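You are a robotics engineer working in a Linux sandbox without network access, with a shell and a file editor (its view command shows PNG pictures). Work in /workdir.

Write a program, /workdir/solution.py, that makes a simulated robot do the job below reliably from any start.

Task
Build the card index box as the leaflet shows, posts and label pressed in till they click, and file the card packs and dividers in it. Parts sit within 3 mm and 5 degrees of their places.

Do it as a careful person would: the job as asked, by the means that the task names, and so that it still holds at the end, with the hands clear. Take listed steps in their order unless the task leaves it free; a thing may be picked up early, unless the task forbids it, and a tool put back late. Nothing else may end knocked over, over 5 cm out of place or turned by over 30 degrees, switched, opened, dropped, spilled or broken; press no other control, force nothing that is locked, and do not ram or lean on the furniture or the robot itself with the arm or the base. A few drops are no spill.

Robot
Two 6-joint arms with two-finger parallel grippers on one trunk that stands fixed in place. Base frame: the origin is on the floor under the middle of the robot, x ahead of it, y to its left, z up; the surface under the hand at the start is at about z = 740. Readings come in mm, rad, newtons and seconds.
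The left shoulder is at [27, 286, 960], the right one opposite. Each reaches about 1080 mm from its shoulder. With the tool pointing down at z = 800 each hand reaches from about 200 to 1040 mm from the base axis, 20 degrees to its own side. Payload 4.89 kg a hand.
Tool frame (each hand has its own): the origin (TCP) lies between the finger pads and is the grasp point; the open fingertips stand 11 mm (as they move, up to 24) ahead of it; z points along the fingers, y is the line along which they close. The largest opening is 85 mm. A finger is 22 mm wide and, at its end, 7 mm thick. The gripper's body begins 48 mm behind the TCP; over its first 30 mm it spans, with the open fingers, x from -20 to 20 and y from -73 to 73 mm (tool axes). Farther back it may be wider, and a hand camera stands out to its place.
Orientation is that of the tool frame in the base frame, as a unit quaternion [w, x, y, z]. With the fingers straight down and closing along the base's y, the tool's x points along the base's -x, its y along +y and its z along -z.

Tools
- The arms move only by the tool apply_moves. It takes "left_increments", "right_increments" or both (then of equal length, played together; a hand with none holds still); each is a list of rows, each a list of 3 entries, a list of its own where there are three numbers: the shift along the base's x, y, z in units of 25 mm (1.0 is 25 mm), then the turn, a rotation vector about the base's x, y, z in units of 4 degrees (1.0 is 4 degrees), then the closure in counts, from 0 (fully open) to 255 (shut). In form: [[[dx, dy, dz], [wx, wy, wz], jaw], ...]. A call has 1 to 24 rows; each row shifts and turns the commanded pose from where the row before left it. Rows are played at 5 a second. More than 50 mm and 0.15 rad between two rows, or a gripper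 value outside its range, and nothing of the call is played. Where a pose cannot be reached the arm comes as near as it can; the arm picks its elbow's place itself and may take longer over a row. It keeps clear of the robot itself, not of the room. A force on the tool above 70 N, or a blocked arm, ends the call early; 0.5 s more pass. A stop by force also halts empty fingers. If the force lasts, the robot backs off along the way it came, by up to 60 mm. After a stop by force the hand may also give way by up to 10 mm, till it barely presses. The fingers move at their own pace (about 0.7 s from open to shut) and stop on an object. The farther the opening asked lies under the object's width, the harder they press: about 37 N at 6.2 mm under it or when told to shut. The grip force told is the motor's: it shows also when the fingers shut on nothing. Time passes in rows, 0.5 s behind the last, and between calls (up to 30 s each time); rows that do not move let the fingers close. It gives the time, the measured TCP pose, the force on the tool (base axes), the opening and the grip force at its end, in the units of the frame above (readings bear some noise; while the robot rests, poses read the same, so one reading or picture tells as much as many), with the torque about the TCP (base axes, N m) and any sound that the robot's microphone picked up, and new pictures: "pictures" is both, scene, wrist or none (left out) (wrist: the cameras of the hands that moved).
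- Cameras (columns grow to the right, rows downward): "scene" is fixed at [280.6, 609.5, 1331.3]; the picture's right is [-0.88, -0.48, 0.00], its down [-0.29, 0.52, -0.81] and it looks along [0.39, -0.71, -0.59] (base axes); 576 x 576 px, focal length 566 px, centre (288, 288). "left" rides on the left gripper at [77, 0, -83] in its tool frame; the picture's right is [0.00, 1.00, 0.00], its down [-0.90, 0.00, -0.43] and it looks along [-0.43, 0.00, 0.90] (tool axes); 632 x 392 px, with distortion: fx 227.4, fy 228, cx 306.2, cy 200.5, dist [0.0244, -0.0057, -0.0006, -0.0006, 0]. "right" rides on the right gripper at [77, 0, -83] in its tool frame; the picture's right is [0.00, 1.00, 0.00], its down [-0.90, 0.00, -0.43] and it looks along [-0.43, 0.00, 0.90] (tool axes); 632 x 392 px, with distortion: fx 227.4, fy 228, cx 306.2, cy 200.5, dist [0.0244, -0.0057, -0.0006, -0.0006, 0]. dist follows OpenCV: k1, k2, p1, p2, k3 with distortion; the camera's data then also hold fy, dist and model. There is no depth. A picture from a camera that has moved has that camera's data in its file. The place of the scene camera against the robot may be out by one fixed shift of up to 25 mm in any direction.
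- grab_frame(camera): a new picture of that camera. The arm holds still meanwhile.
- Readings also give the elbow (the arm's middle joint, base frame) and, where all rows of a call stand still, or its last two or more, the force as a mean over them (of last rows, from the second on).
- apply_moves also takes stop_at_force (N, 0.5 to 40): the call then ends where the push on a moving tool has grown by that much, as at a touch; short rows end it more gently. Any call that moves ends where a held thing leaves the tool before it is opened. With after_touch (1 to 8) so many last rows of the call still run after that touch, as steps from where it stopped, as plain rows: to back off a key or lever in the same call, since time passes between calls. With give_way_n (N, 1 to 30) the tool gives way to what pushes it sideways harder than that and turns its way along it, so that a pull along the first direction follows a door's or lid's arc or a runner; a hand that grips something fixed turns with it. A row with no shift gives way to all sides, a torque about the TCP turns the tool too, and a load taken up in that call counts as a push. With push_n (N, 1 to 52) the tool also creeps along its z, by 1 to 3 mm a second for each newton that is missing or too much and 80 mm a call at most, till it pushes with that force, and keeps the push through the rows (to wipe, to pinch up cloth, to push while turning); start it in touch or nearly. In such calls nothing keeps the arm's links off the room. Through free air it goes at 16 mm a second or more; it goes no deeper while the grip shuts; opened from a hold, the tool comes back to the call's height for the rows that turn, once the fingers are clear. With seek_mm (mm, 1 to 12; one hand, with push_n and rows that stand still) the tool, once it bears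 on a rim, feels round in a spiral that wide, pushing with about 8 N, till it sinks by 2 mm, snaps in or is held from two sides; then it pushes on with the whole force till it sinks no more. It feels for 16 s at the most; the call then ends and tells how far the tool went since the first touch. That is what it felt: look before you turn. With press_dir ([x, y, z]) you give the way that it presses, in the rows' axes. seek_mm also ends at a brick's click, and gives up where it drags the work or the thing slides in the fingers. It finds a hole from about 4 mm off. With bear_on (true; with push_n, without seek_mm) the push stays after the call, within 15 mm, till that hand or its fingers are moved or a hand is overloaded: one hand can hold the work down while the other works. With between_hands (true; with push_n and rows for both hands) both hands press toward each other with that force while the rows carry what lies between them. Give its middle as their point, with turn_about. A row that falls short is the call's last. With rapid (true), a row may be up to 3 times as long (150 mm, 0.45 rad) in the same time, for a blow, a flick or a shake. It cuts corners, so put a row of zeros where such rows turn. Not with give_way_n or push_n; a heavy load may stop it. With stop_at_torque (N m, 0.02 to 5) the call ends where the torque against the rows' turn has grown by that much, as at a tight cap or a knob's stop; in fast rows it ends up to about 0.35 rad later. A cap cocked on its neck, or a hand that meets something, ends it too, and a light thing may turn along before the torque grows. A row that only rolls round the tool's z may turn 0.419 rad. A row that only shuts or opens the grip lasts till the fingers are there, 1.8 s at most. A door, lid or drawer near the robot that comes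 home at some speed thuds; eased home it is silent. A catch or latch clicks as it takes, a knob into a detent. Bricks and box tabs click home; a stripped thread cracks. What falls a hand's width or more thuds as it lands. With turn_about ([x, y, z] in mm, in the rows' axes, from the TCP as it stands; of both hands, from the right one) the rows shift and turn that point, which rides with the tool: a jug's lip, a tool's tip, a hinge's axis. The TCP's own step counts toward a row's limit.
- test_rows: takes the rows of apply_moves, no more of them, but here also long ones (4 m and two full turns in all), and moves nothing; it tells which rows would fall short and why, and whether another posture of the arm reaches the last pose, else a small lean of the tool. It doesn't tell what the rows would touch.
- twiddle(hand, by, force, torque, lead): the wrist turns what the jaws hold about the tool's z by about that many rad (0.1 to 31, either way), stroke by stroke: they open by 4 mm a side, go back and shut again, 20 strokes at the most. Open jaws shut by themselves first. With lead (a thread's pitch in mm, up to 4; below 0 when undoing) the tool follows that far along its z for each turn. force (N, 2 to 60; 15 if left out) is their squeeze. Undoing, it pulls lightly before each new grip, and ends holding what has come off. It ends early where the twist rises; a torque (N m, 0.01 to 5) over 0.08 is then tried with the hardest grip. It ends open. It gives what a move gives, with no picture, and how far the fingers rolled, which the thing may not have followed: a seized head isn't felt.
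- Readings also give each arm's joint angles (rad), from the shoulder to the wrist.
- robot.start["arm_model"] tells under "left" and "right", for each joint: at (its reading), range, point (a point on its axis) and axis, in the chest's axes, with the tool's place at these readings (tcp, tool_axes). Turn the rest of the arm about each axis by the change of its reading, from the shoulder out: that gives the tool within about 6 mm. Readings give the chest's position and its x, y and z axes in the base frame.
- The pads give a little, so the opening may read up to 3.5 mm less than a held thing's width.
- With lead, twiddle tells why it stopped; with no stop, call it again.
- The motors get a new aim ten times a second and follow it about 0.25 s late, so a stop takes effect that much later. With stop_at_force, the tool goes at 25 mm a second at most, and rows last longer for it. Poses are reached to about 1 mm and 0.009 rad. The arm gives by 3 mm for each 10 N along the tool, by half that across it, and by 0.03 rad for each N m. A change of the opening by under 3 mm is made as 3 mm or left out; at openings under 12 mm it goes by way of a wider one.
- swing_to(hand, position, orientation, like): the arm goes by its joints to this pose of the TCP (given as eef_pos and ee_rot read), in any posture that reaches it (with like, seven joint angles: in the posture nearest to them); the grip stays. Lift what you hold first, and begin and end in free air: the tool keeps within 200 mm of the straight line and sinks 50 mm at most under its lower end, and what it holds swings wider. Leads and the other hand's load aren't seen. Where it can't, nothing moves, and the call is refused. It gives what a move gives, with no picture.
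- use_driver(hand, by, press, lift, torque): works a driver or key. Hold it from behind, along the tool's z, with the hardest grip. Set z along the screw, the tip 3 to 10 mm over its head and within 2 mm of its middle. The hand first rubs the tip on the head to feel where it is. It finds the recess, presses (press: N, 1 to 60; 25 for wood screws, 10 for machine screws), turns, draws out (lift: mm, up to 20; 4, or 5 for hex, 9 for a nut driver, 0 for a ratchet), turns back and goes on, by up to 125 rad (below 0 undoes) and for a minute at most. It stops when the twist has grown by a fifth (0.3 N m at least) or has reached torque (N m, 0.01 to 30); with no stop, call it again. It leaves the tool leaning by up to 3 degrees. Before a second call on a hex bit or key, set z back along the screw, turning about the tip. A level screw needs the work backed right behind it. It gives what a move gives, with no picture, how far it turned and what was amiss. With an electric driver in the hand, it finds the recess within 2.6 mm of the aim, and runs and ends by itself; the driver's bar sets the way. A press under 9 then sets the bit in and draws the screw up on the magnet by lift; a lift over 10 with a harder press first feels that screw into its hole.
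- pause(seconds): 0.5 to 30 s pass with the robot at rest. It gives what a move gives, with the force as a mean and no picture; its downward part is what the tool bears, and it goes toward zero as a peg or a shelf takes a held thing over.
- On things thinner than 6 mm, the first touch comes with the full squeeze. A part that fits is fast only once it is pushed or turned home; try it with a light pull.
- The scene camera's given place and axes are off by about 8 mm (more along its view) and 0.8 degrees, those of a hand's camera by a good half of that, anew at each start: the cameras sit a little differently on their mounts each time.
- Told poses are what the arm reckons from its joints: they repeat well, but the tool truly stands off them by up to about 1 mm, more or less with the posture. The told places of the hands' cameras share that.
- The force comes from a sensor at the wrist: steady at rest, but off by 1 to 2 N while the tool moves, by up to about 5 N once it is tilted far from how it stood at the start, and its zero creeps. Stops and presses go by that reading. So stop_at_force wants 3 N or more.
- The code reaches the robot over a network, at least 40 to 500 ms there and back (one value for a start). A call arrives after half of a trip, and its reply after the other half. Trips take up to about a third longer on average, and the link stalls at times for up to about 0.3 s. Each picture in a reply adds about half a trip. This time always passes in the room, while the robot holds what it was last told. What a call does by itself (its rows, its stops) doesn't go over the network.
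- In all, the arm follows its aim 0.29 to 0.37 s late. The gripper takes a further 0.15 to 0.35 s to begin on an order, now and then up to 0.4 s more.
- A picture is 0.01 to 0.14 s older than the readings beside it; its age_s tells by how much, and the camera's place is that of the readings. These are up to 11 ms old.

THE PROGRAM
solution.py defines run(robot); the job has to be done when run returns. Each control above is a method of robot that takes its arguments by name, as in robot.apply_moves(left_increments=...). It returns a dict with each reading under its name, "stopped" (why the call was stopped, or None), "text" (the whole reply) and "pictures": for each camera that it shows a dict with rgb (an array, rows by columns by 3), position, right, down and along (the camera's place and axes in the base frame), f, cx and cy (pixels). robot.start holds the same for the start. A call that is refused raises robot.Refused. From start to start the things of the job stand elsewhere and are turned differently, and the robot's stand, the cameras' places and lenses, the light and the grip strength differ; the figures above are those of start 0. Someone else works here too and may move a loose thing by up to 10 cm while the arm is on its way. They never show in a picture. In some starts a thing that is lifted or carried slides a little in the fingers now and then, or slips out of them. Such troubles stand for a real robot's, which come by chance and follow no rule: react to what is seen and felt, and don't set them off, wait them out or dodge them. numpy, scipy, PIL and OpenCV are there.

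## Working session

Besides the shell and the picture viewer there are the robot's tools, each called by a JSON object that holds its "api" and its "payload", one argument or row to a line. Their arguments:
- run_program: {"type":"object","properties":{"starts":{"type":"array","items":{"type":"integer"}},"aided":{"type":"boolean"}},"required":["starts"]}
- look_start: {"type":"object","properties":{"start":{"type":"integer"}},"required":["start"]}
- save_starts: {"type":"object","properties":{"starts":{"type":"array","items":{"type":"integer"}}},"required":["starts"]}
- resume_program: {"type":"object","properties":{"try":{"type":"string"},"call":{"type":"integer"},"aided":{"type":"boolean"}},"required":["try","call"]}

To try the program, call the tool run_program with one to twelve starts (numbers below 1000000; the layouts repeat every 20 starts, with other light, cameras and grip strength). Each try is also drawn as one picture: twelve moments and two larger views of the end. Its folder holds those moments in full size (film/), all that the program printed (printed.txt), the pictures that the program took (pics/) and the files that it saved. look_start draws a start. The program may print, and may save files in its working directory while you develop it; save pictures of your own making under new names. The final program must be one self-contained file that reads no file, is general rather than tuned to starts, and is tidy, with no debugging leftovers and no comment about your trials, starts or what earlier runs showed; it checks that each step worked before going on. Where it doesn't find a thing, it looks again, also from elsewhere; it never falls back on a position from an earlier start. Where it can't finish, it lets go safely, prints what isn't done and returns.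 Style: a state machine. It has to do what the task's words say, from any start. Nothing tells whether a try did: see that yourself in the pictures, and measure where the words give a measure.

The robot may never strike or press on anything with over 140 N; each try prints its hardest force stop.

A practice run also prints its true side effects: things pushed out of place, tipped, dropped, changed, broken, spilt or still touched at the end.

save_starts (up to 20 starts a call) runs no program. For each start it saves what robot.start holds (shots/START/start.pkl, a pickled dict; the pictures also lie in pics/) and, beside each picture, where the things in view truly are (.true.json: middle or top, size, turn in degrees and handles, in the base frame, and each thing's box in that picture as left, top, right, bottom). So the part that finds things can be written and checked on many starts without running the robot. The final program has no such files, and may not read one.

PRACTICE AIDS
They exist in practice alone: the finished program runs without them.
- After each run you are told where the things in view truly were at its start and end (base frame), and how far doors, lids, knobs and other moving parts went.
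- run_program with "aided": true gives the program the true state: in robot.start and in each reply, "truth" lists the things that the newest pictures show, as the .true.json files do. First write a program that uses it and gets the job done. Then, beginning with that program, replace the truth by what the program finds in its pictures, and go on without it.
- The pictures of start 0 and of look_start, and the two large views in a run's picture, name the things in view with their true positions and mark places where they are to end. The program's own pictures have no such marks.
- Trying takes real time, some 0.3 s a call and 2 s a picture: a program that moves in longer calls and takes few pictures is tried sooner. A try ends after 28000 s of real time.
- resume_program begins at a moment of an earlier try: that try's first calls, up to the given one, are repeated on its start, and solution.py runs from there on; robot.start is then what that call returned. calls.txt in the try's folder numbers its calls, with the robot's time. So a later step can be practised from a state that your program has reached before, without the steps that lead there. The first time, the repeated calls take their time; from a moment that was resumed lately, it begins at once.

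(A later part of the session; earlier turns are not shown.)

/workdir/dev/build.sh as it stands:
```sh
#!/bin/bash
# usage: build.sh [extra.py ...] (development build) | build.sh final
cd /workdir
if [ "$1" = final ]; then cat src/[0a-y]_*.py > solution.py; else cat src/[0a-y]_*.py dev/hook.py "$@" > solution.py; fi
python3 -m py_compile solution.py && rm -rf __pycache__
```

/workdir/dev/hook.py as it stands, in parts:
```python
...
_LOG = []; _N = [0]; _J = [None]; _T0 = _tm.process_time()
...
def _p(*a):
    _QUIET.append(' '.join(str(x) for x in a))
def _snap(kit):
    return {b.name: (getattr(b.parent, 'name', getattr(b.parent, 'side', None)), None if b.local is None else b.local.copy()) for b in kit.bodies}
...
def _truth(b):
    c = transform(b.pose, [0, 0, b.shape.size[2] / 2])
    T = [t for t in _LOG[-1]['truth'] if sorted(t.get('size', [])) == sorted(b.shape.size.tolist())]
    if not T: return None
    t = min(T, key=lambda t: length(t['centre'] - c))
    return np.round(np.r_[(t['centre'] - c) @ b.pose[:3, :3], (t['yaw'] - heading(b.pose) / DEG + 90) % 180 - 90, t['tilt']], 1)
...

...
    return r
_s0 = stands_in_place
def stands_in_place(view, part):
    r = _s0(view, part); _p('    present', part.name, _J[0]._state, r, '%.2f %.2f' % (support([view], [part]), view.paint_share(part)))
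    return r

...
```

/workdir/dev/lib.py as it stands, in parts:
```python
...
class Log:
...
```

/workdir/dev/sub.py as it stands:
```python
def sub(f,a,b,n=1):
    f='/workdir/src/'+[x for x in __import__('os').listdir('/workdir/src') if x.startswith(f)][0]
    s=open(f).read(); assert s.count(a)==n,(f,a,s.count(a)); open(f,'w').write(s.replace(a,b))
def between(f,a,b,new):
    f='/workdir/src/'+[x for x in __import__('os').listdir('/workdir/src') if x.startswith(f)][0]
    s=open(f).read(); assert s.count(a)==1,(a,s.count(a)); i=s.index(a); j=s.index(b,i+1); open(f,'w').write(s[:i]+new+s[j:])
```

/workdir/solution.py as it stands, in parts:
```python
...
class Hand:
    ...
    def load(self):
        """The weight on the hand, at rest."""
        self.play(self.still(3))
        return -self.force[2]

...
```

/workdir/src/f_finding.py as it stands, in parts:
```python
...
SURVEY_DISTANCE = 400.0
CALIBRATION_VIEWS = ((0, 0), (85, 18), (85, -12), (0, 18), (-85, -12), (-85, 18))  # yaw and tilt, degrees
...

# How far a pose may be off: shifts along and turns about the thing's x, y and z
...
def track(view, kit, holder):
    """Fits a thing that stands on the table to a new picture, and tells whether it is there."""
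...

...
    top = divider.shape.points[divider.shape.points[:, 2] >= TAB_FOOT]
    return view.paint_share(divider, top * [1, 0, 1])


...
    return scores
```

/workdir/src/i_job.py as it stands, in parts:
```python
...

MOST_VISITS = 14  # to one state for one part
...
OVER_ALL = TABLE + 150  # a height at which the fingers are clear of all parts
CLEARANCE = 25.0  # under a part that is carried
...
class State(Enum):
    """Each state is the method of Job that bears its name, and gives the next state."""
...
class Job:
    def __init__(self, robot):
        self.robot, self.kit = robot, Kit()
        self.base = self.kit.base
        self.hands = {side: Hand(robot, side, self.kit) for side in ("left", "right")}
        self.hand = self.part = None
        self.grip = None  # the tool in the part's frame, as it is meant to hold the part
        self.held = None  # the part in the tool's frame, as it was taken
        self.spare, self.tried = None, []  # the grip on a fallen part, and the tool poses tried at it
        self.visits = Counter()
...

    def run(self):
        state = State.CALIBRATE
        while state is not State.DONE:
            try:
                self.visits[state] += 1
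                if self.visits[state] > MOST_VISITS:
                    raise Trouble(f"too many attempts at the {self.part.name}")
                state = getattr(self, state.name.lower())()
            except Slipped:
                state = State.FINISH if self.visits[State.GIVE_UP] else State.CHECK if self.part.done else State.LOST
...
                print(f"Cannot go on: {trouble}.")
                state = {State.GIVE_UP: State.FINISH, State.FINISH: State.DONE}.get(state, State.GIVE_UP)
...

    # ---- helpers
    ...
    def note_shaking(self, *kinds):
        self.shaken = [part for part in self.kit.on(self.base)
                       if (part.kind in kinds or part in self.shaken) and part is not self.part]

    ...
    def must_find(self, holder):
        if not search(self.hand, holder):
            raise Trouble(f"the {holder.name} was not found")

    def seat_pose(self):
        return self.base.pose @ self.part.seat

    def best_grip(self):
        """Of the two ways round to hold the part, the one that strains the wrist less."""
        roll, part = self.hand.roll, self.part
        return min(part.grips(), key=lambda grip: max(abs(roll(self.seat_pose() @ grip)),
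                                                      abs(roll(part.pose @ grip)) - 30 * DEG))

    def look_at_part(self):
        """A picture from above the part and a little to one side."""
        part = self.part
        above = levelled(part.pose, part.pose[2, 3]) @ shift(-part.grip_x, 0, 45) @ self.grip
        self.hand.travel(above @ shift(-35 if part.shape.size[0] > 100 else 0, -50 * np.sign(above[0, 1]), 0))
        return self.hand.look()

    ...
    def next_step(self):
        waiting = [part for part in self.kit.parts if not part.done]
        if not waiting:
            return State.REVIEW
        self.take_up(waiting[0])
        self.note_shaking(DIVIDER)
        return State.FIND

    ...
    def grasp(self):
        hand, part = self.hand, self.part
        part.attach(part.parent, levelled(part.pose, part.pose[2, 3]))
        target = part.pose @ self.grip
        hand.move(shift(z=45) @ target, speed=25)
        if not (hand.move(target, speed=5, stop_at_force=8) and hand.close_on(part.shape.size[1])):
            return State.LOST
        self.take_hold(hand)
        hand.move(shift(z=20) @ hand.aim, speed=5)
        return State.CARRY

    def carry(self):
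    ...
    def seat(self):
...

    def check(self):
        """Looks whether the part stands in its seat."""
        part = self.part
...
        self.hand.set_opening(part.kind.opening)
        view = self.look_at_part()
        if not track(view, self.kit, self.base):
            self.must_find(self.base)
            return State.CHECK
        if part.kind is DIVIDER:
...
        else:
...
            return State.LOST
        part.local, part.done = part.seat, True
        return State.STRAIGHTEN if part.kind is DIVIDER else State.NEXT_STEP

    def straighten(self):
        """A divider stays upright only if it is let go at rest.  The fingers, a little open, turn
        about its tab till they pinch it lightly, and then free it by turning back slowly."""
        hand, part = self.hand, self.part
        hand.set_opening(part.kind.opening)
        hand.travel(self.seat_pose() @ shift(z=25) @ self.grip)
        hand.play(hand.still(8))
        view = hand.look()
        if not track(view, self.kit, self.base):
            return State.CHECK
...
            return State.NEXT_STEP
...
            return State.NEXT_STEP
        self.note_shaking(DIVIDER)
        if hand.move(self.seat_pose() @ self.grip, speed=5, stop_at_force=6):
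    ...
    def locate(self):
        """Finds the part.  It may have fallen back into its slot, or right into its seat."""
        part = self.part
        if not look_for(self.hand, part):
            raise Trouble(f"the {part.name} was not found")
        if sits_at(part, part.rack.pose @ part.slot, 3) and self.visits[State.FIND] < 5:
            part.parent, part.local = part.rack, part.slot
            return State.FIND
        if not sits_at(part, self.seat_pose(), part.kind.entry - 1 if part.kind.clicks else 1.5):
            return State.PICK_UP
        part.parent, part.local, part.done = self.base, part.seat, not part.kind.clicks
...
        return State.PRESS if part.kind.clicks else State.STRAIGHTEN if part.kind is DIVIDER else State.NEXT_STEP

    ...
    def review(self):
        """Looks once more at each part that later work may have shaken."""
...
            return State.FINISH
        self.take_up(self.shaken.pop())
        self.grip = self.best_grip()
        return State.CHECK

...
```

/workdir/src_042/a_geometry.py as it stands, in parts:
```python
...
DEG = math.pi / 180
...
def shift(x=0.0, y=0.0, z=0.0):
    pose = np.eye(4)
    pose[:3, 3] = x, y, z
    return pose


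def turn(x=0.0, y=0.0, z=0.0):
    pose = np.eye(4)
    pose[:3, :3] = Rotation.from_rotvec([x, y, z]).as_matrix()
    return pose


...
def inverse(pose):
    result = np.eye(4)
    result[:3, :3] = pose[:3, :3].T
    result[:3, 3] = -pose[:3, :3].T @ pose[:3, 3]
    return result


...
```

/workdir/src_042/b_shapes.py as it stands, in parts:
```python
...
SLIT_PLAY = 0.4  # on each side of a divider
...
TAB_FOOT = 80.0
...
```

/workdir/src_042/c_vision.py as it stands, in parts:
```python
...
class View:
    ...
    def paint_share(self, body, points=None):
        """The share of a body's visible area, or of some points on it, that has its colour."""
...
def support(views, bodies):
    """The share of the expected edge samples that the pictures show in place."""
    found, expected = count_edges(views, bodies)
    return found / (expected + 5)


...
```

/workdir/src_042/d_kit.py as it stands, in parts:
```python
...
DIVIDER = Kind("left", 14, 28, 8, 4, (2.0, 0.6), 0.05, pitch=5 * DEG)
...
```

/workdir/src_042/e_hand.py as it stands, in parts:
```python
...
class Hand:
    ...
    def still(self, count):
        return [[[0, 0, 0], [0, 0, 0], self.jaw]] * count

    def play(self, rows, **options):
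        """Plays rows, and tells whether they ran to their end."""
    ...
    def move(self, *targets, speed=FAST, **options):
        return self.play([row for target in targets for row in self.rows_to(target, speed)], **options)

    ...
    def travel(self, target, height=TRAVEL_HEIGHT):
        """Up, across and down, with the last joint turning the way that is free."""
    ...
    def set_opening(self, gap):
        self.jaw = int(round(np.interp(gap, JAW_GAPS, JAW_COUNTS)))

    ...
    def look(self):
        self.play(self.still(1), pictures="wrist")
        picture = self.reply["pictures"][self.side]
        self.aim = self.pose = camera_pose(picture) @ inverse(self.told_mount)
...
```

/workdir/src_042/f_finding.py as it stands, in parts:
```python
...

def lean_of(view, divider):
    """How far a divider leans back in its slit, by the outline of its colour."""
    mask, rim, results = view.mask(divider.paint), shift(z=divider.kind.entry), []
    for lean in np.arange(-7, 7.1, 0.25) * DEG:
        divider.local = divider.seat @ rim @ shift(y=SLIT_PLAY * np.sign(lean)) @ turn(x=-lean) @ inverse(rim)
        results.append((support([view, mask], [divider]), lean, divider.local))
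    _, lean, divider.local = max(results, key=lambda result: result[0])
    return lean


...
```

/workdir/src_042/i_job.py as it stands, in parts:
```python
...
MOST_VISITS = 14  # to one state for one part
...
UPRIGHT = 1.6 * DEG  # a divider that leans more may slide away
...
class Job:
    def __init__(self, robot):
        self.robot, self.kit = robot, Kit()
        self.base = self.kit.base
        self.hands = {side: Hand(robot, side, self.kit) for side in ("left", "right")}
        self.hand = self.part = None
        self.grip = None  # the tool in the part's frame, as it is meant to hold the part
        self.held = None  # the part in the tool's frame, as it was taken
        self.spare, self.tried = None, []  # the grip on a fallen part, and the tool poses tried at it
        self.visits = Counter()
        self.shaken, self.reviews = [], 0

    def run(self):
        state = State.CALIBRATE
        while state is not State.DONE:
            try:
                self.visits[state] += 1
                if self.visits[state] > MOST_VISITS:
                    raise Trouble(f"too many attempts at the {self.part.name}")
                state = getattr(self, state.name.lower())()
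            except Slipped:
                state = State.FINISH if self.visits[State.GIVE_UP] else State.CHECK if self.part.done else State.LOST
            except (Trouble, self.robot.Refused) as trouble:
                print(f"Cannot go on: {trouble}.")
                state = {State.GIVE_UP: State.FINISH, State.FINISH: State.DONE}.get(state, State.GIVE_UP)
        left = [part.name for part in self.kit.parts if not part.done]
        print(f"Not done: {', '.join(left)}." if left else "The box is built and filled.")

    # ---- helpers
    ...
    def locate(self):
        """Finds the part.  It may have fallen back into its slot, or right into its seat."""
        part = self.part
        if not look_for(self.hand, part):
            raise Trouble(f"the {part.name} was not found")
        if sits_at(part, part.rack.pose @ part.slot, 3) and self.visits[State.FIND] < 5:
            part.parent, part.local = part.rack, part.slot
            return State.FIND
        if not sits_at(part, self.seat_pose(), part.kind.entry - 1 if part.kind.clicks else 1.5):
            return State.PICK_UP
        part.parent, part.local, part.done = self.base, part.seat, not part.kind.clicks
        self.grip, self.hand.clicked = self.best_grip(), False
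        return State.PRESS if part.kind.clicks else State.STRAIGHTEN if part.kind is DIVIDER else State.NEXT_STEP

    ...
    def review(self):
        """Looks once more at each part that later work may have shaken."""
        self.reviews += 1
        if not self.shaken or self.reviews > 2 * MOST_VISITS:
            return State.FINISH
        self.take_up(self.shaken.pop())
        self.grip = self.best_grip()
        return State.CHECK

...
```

```bash
cd /workdir/dev; grep -n "lean_of\|is_filed\|reviews" ../src/*.py
cat > e50.py <<'EOF'
from sub import *
sub('f_', '''CALIBRATION_VIEWS = ((0, 0), (85, 18), (85, -12), (0, 18), (-85, -12), (-85, 18))  # yaw and tilt, degrees
''', '''CALIBRATION_VIEWS = ((0, 0), (85, 18), (85, -12), (0, 18), (-85, -12), (-85, 18))  # yaw and tilt, degrees
LEANS = np.arange(-7, 7.1, 0.25) * DEG  # how far a divider may lean back in its slit
''')
f = '/workdir/src/f_finding.py'
s = open(f).read()
s = s[:s.index('def lean_of(view, divider):')] + '''def top_in_place(view, divider):
    """The share of a divider's top edge that has its colour.  Between two packs, little else of it shows."""
    top = divider.shape.points[divider.shape.points[:, 2] >= TAB_FOOT]
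    return view.paint_share(divider, top * [1, 0, 1])


def fit_lean(view, divider, earlier=0.0):
    """Fits a divider that stands in its slit.  Gives the scores of LEANS, added to those of an earlier picture."""
    mask, rim = view.mask(divider.paint), shift(z=divider.kind.entry)
    poses = [divider.seat @ rim @ shift(y=SLIT_PLAY * np.sign(lean)) @ turn(x=-lean) @ inverse(rim) for lean in LEANS]
    scores = earlier + np.zeros(len(LEANS))
    for index, pose in enumerate(poses):
        divider.local = pose
        scores[index] += support([view, mask], [divider]) + 0.7 * top_in_place(view, divider)
    divider.local = poses[scores.argmax()]
    return scores


'''
open(f, 'w').write(s)

sub('i_', '''MOST_VISITS = 14  # to one state for one part
''', '''MOST_VISITS = 14  # to one state for one part
MOST_PINCHES = 8  # at one divider, before the work goes on and comes back to it
MOST_CHECKS = 140  # of all parts together
''')
sub('i_', '''        self.shaken, self.reviews = [], 0
''', '''        self.shaken, self.checks = [], 0  # the parts to be checked again, and how many checks were made
        self.side_scores = 0.0  # of a divider's leans, as seen from its side
''')
sub('i_', "except (Trouble, self.robot.Refused) as trouble:", "except (Trouble, ValueError, self.robot.Refused) as trouble:")
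sub('i_', '''        left = [part.name for part in self.kit.parts if not part.done]
        print(f"Not done: {', '.join(left)}." if left else "The box is built and filled.")
''', '''        left = [part.name for part in self.kit.parts if not part.done or part in self.shaken]
        print(f"Not done, or not confirmed: {', '.join(left)}." if left else "The box is built and filled.")
''')
between('i_', '''    def check(self):''', '''        self.note_shaking(DIVIDER)
        if hand.move(self.seat_pose() @ self.grip''', '''    def check(self):
        """Looks whether the part stands in its seat."""
        part = self.part
        self.checks += 1
        self.hand.set_opening(part.kind.opening)
        view = self.look_at_part()
        if not track(view, self.kit, self.base):
            self.must_find(self.base)
            return State.CHECK
        if part.kind is DIVIDER:
            self.side_scores = fit_lean(view, part)
            seated = top_in_place(view, part) > 0.6
        else:
            seated = stands_in_place(view, part)
        if not seated:
            return State.LOST
        part.local, part.done = part.seat, True
        return State.STRAIGHTEN if part.kind is DIVIDER else State.NEXT_STEP

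    def straighten(self):
        """A divider stays upright only if it is let go at rest.  The fingers, a little open, turn
        about its tab till they pinch it lightly, and then free it by turning back slowly."""
        hand, part = self.hand, self.part
        hand.set_opening(part.kind.opening)
        hand.travel(self.seat_pose() @ shift(z=25) @ self.grip)
        hand.play(hand.still(8))
        view = hand.look()
        if not track(view, self.kit, self.base):
            return State.CHECK
        if abs(LEANS[fit_lean(view, part, self.side_scores).argmax()]) < UPRIGHT:
            return State.NEXT_STEP
        if self.visits[State.STRAIGHTEN] > MOST_PINCHES:
            self.shaken.append(part)
            return State.NEXT_STEP
''')
sub('i_', '''        hand.move(shift(z=20) @ hand.aim, speed=5)
        return State.STRAIGHTEN
''', '''        hand.move(shift(z=20) @ hand.aim, speed=5)
        return State.CHECK
''')
sub('i_', "        self.grip, self.hand.clicked = self.best_grip(), False\n", "        self.grip, self.hand.clicked, self.side_scores = self.best_grip(), False, 0.0\n")
sub('i_', '''        self.reviews += 1
        if not self.shaken or self.reviews > 2 * MOST_VISITS:
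''', '''        if not self.shaken or self.checks > MOST_CHECKS:
''')
h = open('hook.py').read()
a = h.index('_l0 = lean_of'); b = h.index('_s0 = stands_in_place')
h = h[:a] + '''_l0 = fit_lean
def fit_lean(view, d, *a):
    r = _l0(view, d, *a); _LOG[-1]['after'] = _snap(_J[0].kit)
    _p('    lean', d.name, '%.2f' % (LEANS[r.argmax()] / DEG), 'score %.2f top %.2f' % (r.max(), top_in_place(view, d)), _truth(d) if _LOG[-1]['truth'] else '')
    return r
''' + h[b:]
open('hook.py', 'w').write(h)
EOF
if grep -q "def lean_of" ../src/f_finding.py; then python3 e50.py; else echo "already applied"; fi
grep -n "lean_of\|is_filed\|reviews" ../src/*.py; diff -r ../src_042 ../src | head -150; cat lib.py | head -60
```

```text
../src/f_finding.py:126:def lean_of(view, divider):
../src/f_finding.py:136:def is_filed(view, divider):
../src/f_finding.py:138:    lean_of(view, divider)
../src/i_job.py:61:        self.shaken, self.reviews = [], 0
../src/i_job.py:383:        if not (is_filed(view, part) if part.kind is DIVIDER else stands_in_place(view, part)):
../src/i_job.py:398:        if abs(lean_of(view, part)) < UPRIGHT:
../src/i_job.py:527:        self.reviews += 1
../src/i_job.py:528:        if not self.shaken or self.reviews > 2 * MOST_VISITS:
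diff -r ../src_042/f_finding.py ../src/f_finding.py
7a8
> LEANS = np.arange(-7, 7.1, 0.25) * DEG  # how far a divider may lean back in its slit
126,133c127,130
< def lean_of(view, divider):
<     """How far a divider leans back in its slit, by the outline of its colour."""
<     mask, rim, results = view.mask(divider.paint), shift(z=divider.kind.entry), []
<     for lean in np.arange(-7, 7.1, 0.25) * DEG:
<         divider.local = divider.seat @ rim @ shift(y=SLIT_PLAY * np.sign(lean)) @ turn(x=-lean) @ inverse(rim)
<         results.append((support([view, mask], [divider]), lean, divider.local))
<     _, lean, divider.local = max(results, key=lambda result: result[0])
<     return lean
---
> def top_in_place(view, divider):
>     """The share of a divider's top edge that has its colour.  Between two packs, little else of it shows."""
>     top = divider.shape.points[divider.shape.points[:, 2] >= TAB_FOOT]
>     return view.paint_share(divider, top * [1, 0, 1])
136,140c133,142
< def is_filed(view, divider):
<     """Whether a divider stands in its slit.  Between two packs, only its top edge shows."""
<     lean_of(view, divider)
<     top = divider.shape.points[divider.shape.points[:, 2] >= TAB_FOOT]
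<     return view.paint_share(divider, top * [1, 0, 1]) > 0.6
---
> def fit_lean(view, divider, earlier=0.0):
>     """Fits a divider that stands in its slit.  Gives the scores of LEANS, added to those of an earlier picture."""
>     mask, rim = view.mask(divider.paint), shift(z=divider.kind.entry)
>     poses = [divider.seat @ rim @ shift(y=SLIT_PLAY * np.sign(lean)) @ turn(x=-lean) @ inverse(rim) for lean in LEANS]
>     scores = earlier + np.zeros(len(LEANS))
>     for index, pose in enumerate(poses):
>         divider.local = pose
>         scores[index] += support([view, mask], [divider]) + 0.7 * top_in_place(view, divider)
>     divider.local = poses[scores.argmax()]
>     return scores
diff -r ../src_042/i_job.py ../src/i_job.py
5a6,7
> MOST_PINCHES = 8  # at one divider, before the work goes on and comes back to it
> MOST_CHECKS = 140  # of all parts together
61c63,64
<         self.shaken, self.reviews = [], 0
---
>         self.shaken, self.checks = [], 0  # the parts to be checked again, and how many checks were made
>         self.side_scores = 0.0  # of a divider's leans, as seen from its side
73c76
<             except (Trouble, self.robot.Refused) as trouble:
---
>             except (Trouble, ValueError, self.robot.Refused) as trouble:
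76,77c79,80
<         left = [part.name for part in self.kit.parts if not part.done]
<         print(f"Not done: {', '.join(left)}." if left else "The box is built and filled.")
---
>         left = [part.name for part in self.kit.parts if not part.done or part in self.shaken]
>         print(f"Not done, or not confirmed: {', '.join(left)}." if left else "The box is built and filled.")
377a381
>         self.checks += 1
383c387,392
<         if not (is_filed(view, part) if part.kind is DIVIDER else stands_in_place(view, part)):
---
>         if part.kind is DIVIDER:
>             self.side_scores = fit_lean(view, part)
>             seated = top_in_place(view, part) > 0.6
>         else:
>             seated = stands_in_place(view, part)
>         if not seated:
398c407
<         if abs(lean_of(view, part)) < UPRIGHT:
---
>         if abs(LEANS[fit_lean(view, part, self.side_scores).argmax()]) < UPRIGHT:
400,401c409,410
<         if self.visits[State.STRAIGHTEN] == MOST_VISITS:
<             print(f"The {part.name} does not stay upright.")
---
>         if self.visits[State.STRAIGHTEN] > MOST_PINCHES:
>             self.shaken.append(part)
414c423
<         return State.STRAIGHTEN
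---
>         return State.CHECK
437c446
<         self.grip, self.hand.clicked = self.best_grip(), False
---
>         self.grip, self.hand.clicked, self.side_scores = self.best_grip(), False, 0.0
527,528c536
<         self.reviews += 1
<         if not self.shaken or self.reviews > 2 * MOST_VISITS:
---
>         if not self.shaken or self.checks > MOST_CHECKS:
import sys,pickle,time,types,glob,numpy as np
sys.path.insert(0,'/workdir/dev'); from draw import *
np.set_printoptions(precision=2,suppress=True,linewidth=200)
S=types.ModuleType('S'); sys.modules['S']=S
exec(compile(''.join(open(f).read() for f in sorted(glob.glob('/workdir/src/[a-y]_*.py'))),'S','exec'),S.__dict__)
globals().update({k:v for k,v in S.__dict__.items() if k[0]!='_'})
def tool(r,h):
    q=r[h+'_ee_rot']; T=shift(*r[h+'_eef_pos']); T[:3,:3]=Rotation.from_quat([*q[1:],q[0]]).as_matrix(); return T
def mount(r,h):
    p=r['pictures'][h]; T=shift(*p['position']); T[:3,:3]=Rotation.from_matrix(np.array([p['right'],p['down'],p['along']]).T).as_matrix(); return inverse(tool(r,h))@T
class Log:
    def __init__(s,run):
        s.run=run if run.startswith('/') else '/workdir/runs/'+run; s.L=pickle.load(open(s.run+'/log.pkl','rb')); s.kit=Kit()
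        s.files=[f for f in sorted(glob.glob(s.run+'/pics/*.png'),key=lambda f:int(f.split('/')[-1].split('_')[0])) if not f.split('/')[-1].startswith('000_')]
    def view(s,i,when='after'):
        e=s.L[i]; K=s.kit; names={b.name:b for b in K.bodies}
        hand=types.SimpleNamespace(pose=e['tool'],side=e['side'])
        for n,(p,loc) in e[when].items():
            b=names[n]; b.parent=None if p is None else names.get(p,hand if p==e['side'] or 'hands' not in e else types.SimpleNamespace(pose=e['hands'].get(p))); b.local=loc
        pic=dict(e['pic']); pic['rgb']=cv2.imread(s.files[i])[:,:,::-1]
        s.n=names; s.e=e
        return View(pic,e['tool'],e['mount'],e['gap'],e['white'],K.bodies)
    def show(s,i,Z=2,crop=None,when='after',only=None):
        v=s.view(i,when); im=overlay(S,v,[b for b in s.kit.bodies if only is None or any(o in b.name for o in only)],Z,crop)
        im=np.ascontiguousarray(im); cv2.putText(im,'%d %s'%(i,s.e['part']),(5,20),0,.7,(255,255,0),2); return im
def restore(run,call,state=None):
    E=[e for e in pickle.load(open('/workdir/runs/%s/states.pkl'%run,'rb')) if e[0]==call and state in (None,e[1])][-1]; d=E[2]
    K=Kit(); H={}
    for s in ('left','right'):
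        h=Hand.__new__(Hand); vars(h).update(d['hands'][s]); h.kit=K; H[s]=h
    names={b.name:b for b in K.bodies}; names.update(H)
    for k,(p,loc) in d['kit'].items(): names[k].parent,names[k].local=names.get(p),loc
    for k,v in d['parts'].items(): names[k].done,names[k].last_seen=v
    K.back=d['back']; a=H[d['hand']]; b=H['left' if a.side=='right' else 'right']
    return K,a,b,names[d['part']],d
def why(K,a,b,part,n=6):
    rows=[]
    for grips in ways_to_hold(part):
        grips=[q for q in grips if (part.pose@q.tool)[2,2]<-math.cos(STEEPEST)]
        if not grips: continue
        T=part.pose@np.array([q.tool for q in grips]); B=hand_boxes(grips[0].width,grips[0].opening)
        own=clearance(T,B,[(part.pose,x) for x in part.shape.boxes]); fl=clearance(T,B,floors(K))
        names=['leaflet']+[o.name for o in K.parts if o.known and o is not part for _ in o.shape.boxes]
        th=np.array([clearance(T,B,[o]) for o in things(K,part)])
        for i,q in enumerate(grips):
            if own[i]>0: rows.append((min(fl[i],th[:,i].min()),fl[i],th[:,i].min(),names[th[:,i].argmin()],q))
    rows.sort(key=lambda r:-r[0]); k=0
    for r in rows:
        q=r[4]; re=a.reaches(part.pose@q.tool); m=meeting(a,b,part,q) is not None
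        if k<n or (m and re): print('   fl %.1f th %.1f %s'%r[1:4],'w%d o%d d%d'%(q.width,q.opening,q.depth),np.round(transform(q.tool,[0,0,fingertip_reach(q.width)])),q.tool[:3,2],'roll %.0f'%(a.roll(part.pose@q.tool)/DEG),'reach',re,'meet',m)
        k+=1
        if m and re and k>n: break
```

```bash
cd /workdir/dev; cat > t46.py <<'EOF'
import pickle,numpy as np
res=pickle.load(open('/tmp/leans.pkl','rb')); A=np.arange(-7,7.1,0.25)
T=[];M=[]
for a in res:
    if a[2]=='check':
        s=a[4]@[1,0.7,0]; T.append((round(float(a[4][s.argmax(),1]),2),a[0],a[1],a[3]))
T.sort(); print(len(T),T[:8])
for a,r in zip(res,res[1:]):
    if not(a[0]==r[0] and a[2]=='check' and r[2]=='straighten' and r[1]==a[1]+1): continue
    s=(a[4]+r[4])@[1,0.7,0]; e=A[s.argmax()]
    other=s[np.abs(A)>2.6].max() if abs(e)<1.6 else s[np.abs(A)<1.6].max()
    M.append((float(round(s.max()-other,2)),float(e)))
M.sort(); print(len(M),M[:10]); print(np.unique([m[1] for m in M],return_counts=True))
EOF
python3 t46.py
cat > t47.py <<'EOF'
from lib import *
# the new functions on logged pictures: seated dividers, and slits that are still empty
for run in [r.split('/')[-1] for r in sorted(glob.glob('/workdir/runs/037_start*'))][:3]:
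    g=Log(run); g.files=g.files[len(g.files)-len(g.L):]; side=0; out=[]; empty=[]
    for i,e in enumerate(g.L):
        p=e['part'] or ''
        if 'divider' in p and e['state'] in('check','straighten'):
            v=g.view(i); d=g.n[p]
            if e['state']=='check': side=fit_lean(v,d); out.append('%s top %.2f'%(p[0],top_in_place(v,d)))
            else: out.append('lean %.2f'%(LEANS[fit_lean(v,d,side).argmax()]/DEG))
        if 'pack' in p and e['state']=='check':
            v=g.view(i); d=g.n[{'g':'green','b':'blue','p':'red'}[p[0]]+' divider']
            if d.parent is not g.kit.base:
                d.parent=g.kit.base; fit_lean(v,d); empty.append(round(float(top_in_place(v,d)),2))
    print(run,out,'EMPTY',empty)
EOF
python3 t47.py; cd ..; dev/build.sh final; awk 'length>120' solution.py | wc -l
python3 - <<'EOF'
import ast,re
s=open('/workdir/solution.py').read(); t=ast.parse(s)
names=set()
for n in ast.walk(t):
    if isinstance(n,(ast.FunctionDef,ast.ClassDef)): names.add(n.name)
for n in t.body:
    if isinstance(n,ast.Assign):
        for x in ast.walk(n):
            if isinstance(x,ast.Name) and isinstance(x.ctx,ast.Store): names.add(x.id)
    if isinstance(n,(ast.Import,ast.ImportFrom)):
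        names|={a.asname or a.name for a in n.names}
print([n for n in sorted(names) if len(re.findall(r'\b%s\b'%n,s,re.I))<2])
EOF
```

```text
122 [(0.0, '036_start15', 78, 'blue divider'), (0.0, '036_start15', 79, 'blue divider'), (0.0, '036_start15', 80, 'blue divider'), (0.87, '030_start12', 20, 'red divider'), (0.87, '036_start15', 103, 'blue divider'), (0.87, '036_start15', 110, 'blue divider'), (0.87, '037_start212', 84, 'red divider'), (0.89, '031_start15', 78, 'green divider')]
113 [(0.17, 2.5), (0.23, -2.0), (0.23, -1.75), (0.26, 2.75), (0.31, -0.25), (0.34, -1.75), (0.34, 0.75), (0.36, -0.25), (0.4, -0.25), (0.41, -0.25)]
(array([-6.5 , -6.25, -6.  , -5.  , -4.5 , -3.75, -3.  , -2.  , -1.75,
       -0.75, -0.5 , -0.25,  0.  ,  0.25,  0.5 ,  0.75,  1.  ,  1.25,
        1.5 ,  2.  ,  2.5 ,  2.75,  3.75,  4.  ,  4.25,  4.5 ,  4.75]), array([ 2, 15,  3,  1,  4,  1,  1,  1,  2,  2,  8, 16,  6,  3,  2,  5,  1,
        1,  1,  2,  3,  1,  1, 11, 15,  4,  1]))
037_start200 ['g top 0.94', 'lean 4.00', 'lean -6.50', 'lean 0.50', 'b top 1.00', 'lean -6.25', 'lean 0.00', 'r top 1.00', 'lean -6.25', 'lean -6.50', 'lean -6.50', 'b top 0.98', 'lean 4.25', 'lean -3.75', 'lean 4.25', 'lean 4.25', 'lean 4.25', 'r top 0.98', 'lean -0.50', 'g top 0.95', 'lean 2.50', 'lean 0.50', 'r top 0.98', 'lean -0.75', 'b top 0.98', 'lean -0.25'] EMPTY [0.71, 0.77, 0.48]
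037_start203 ['g top 1.00', 'lean -6.50', 'lean 0.25', 'b top 1.00', 'lean -6.25', 'lean -0.50', 'r top 0.98', 'lean 4.25', 'lean 3.75', 'lean 4.25', 'lean 4.25', 'lean -6.25', 'lean 3.75', 'lean 3.75', 'b top 0.98', 'lean 4.25', 'lean 0.75', 'r top 0.98', 'lean -0.50', 'g top 0.98', 'lean 4.50', 'lean -1.25', 'r top 0.98', 'lean -0.25', 'b top 1.00', 'lean -3.75', 'lean -0.25', 'r top 0.98', 'lean -0.50', 'g top 0.97', 'lean -0.25'] EMPTY [0.89, 0.58, 1.0]
037_start207 ['g top 0.98', 'lean 4.25', 'lean -0.75', 'b top 1.00', 'lean -6.00', 'lean 0.00', 'r top 0.98', 'lean 4.25', 'lean 3.75', 'b top 0.98', 'lean 4.00', 'lean -0.50', 'r top 0.98', 'lean 0.50', 'lean 0.25', 'lean 0.50', 'b top 0.98', 'lean -0.25', 'g top 0.98', 'lean 4.50', 'lean -0.25', 'r top 0.98', 'lean -0.50', 'b top 0.98', 'lean -0.25'] EMPTY [0.79, 0.79, 1.0]
0
[]
```

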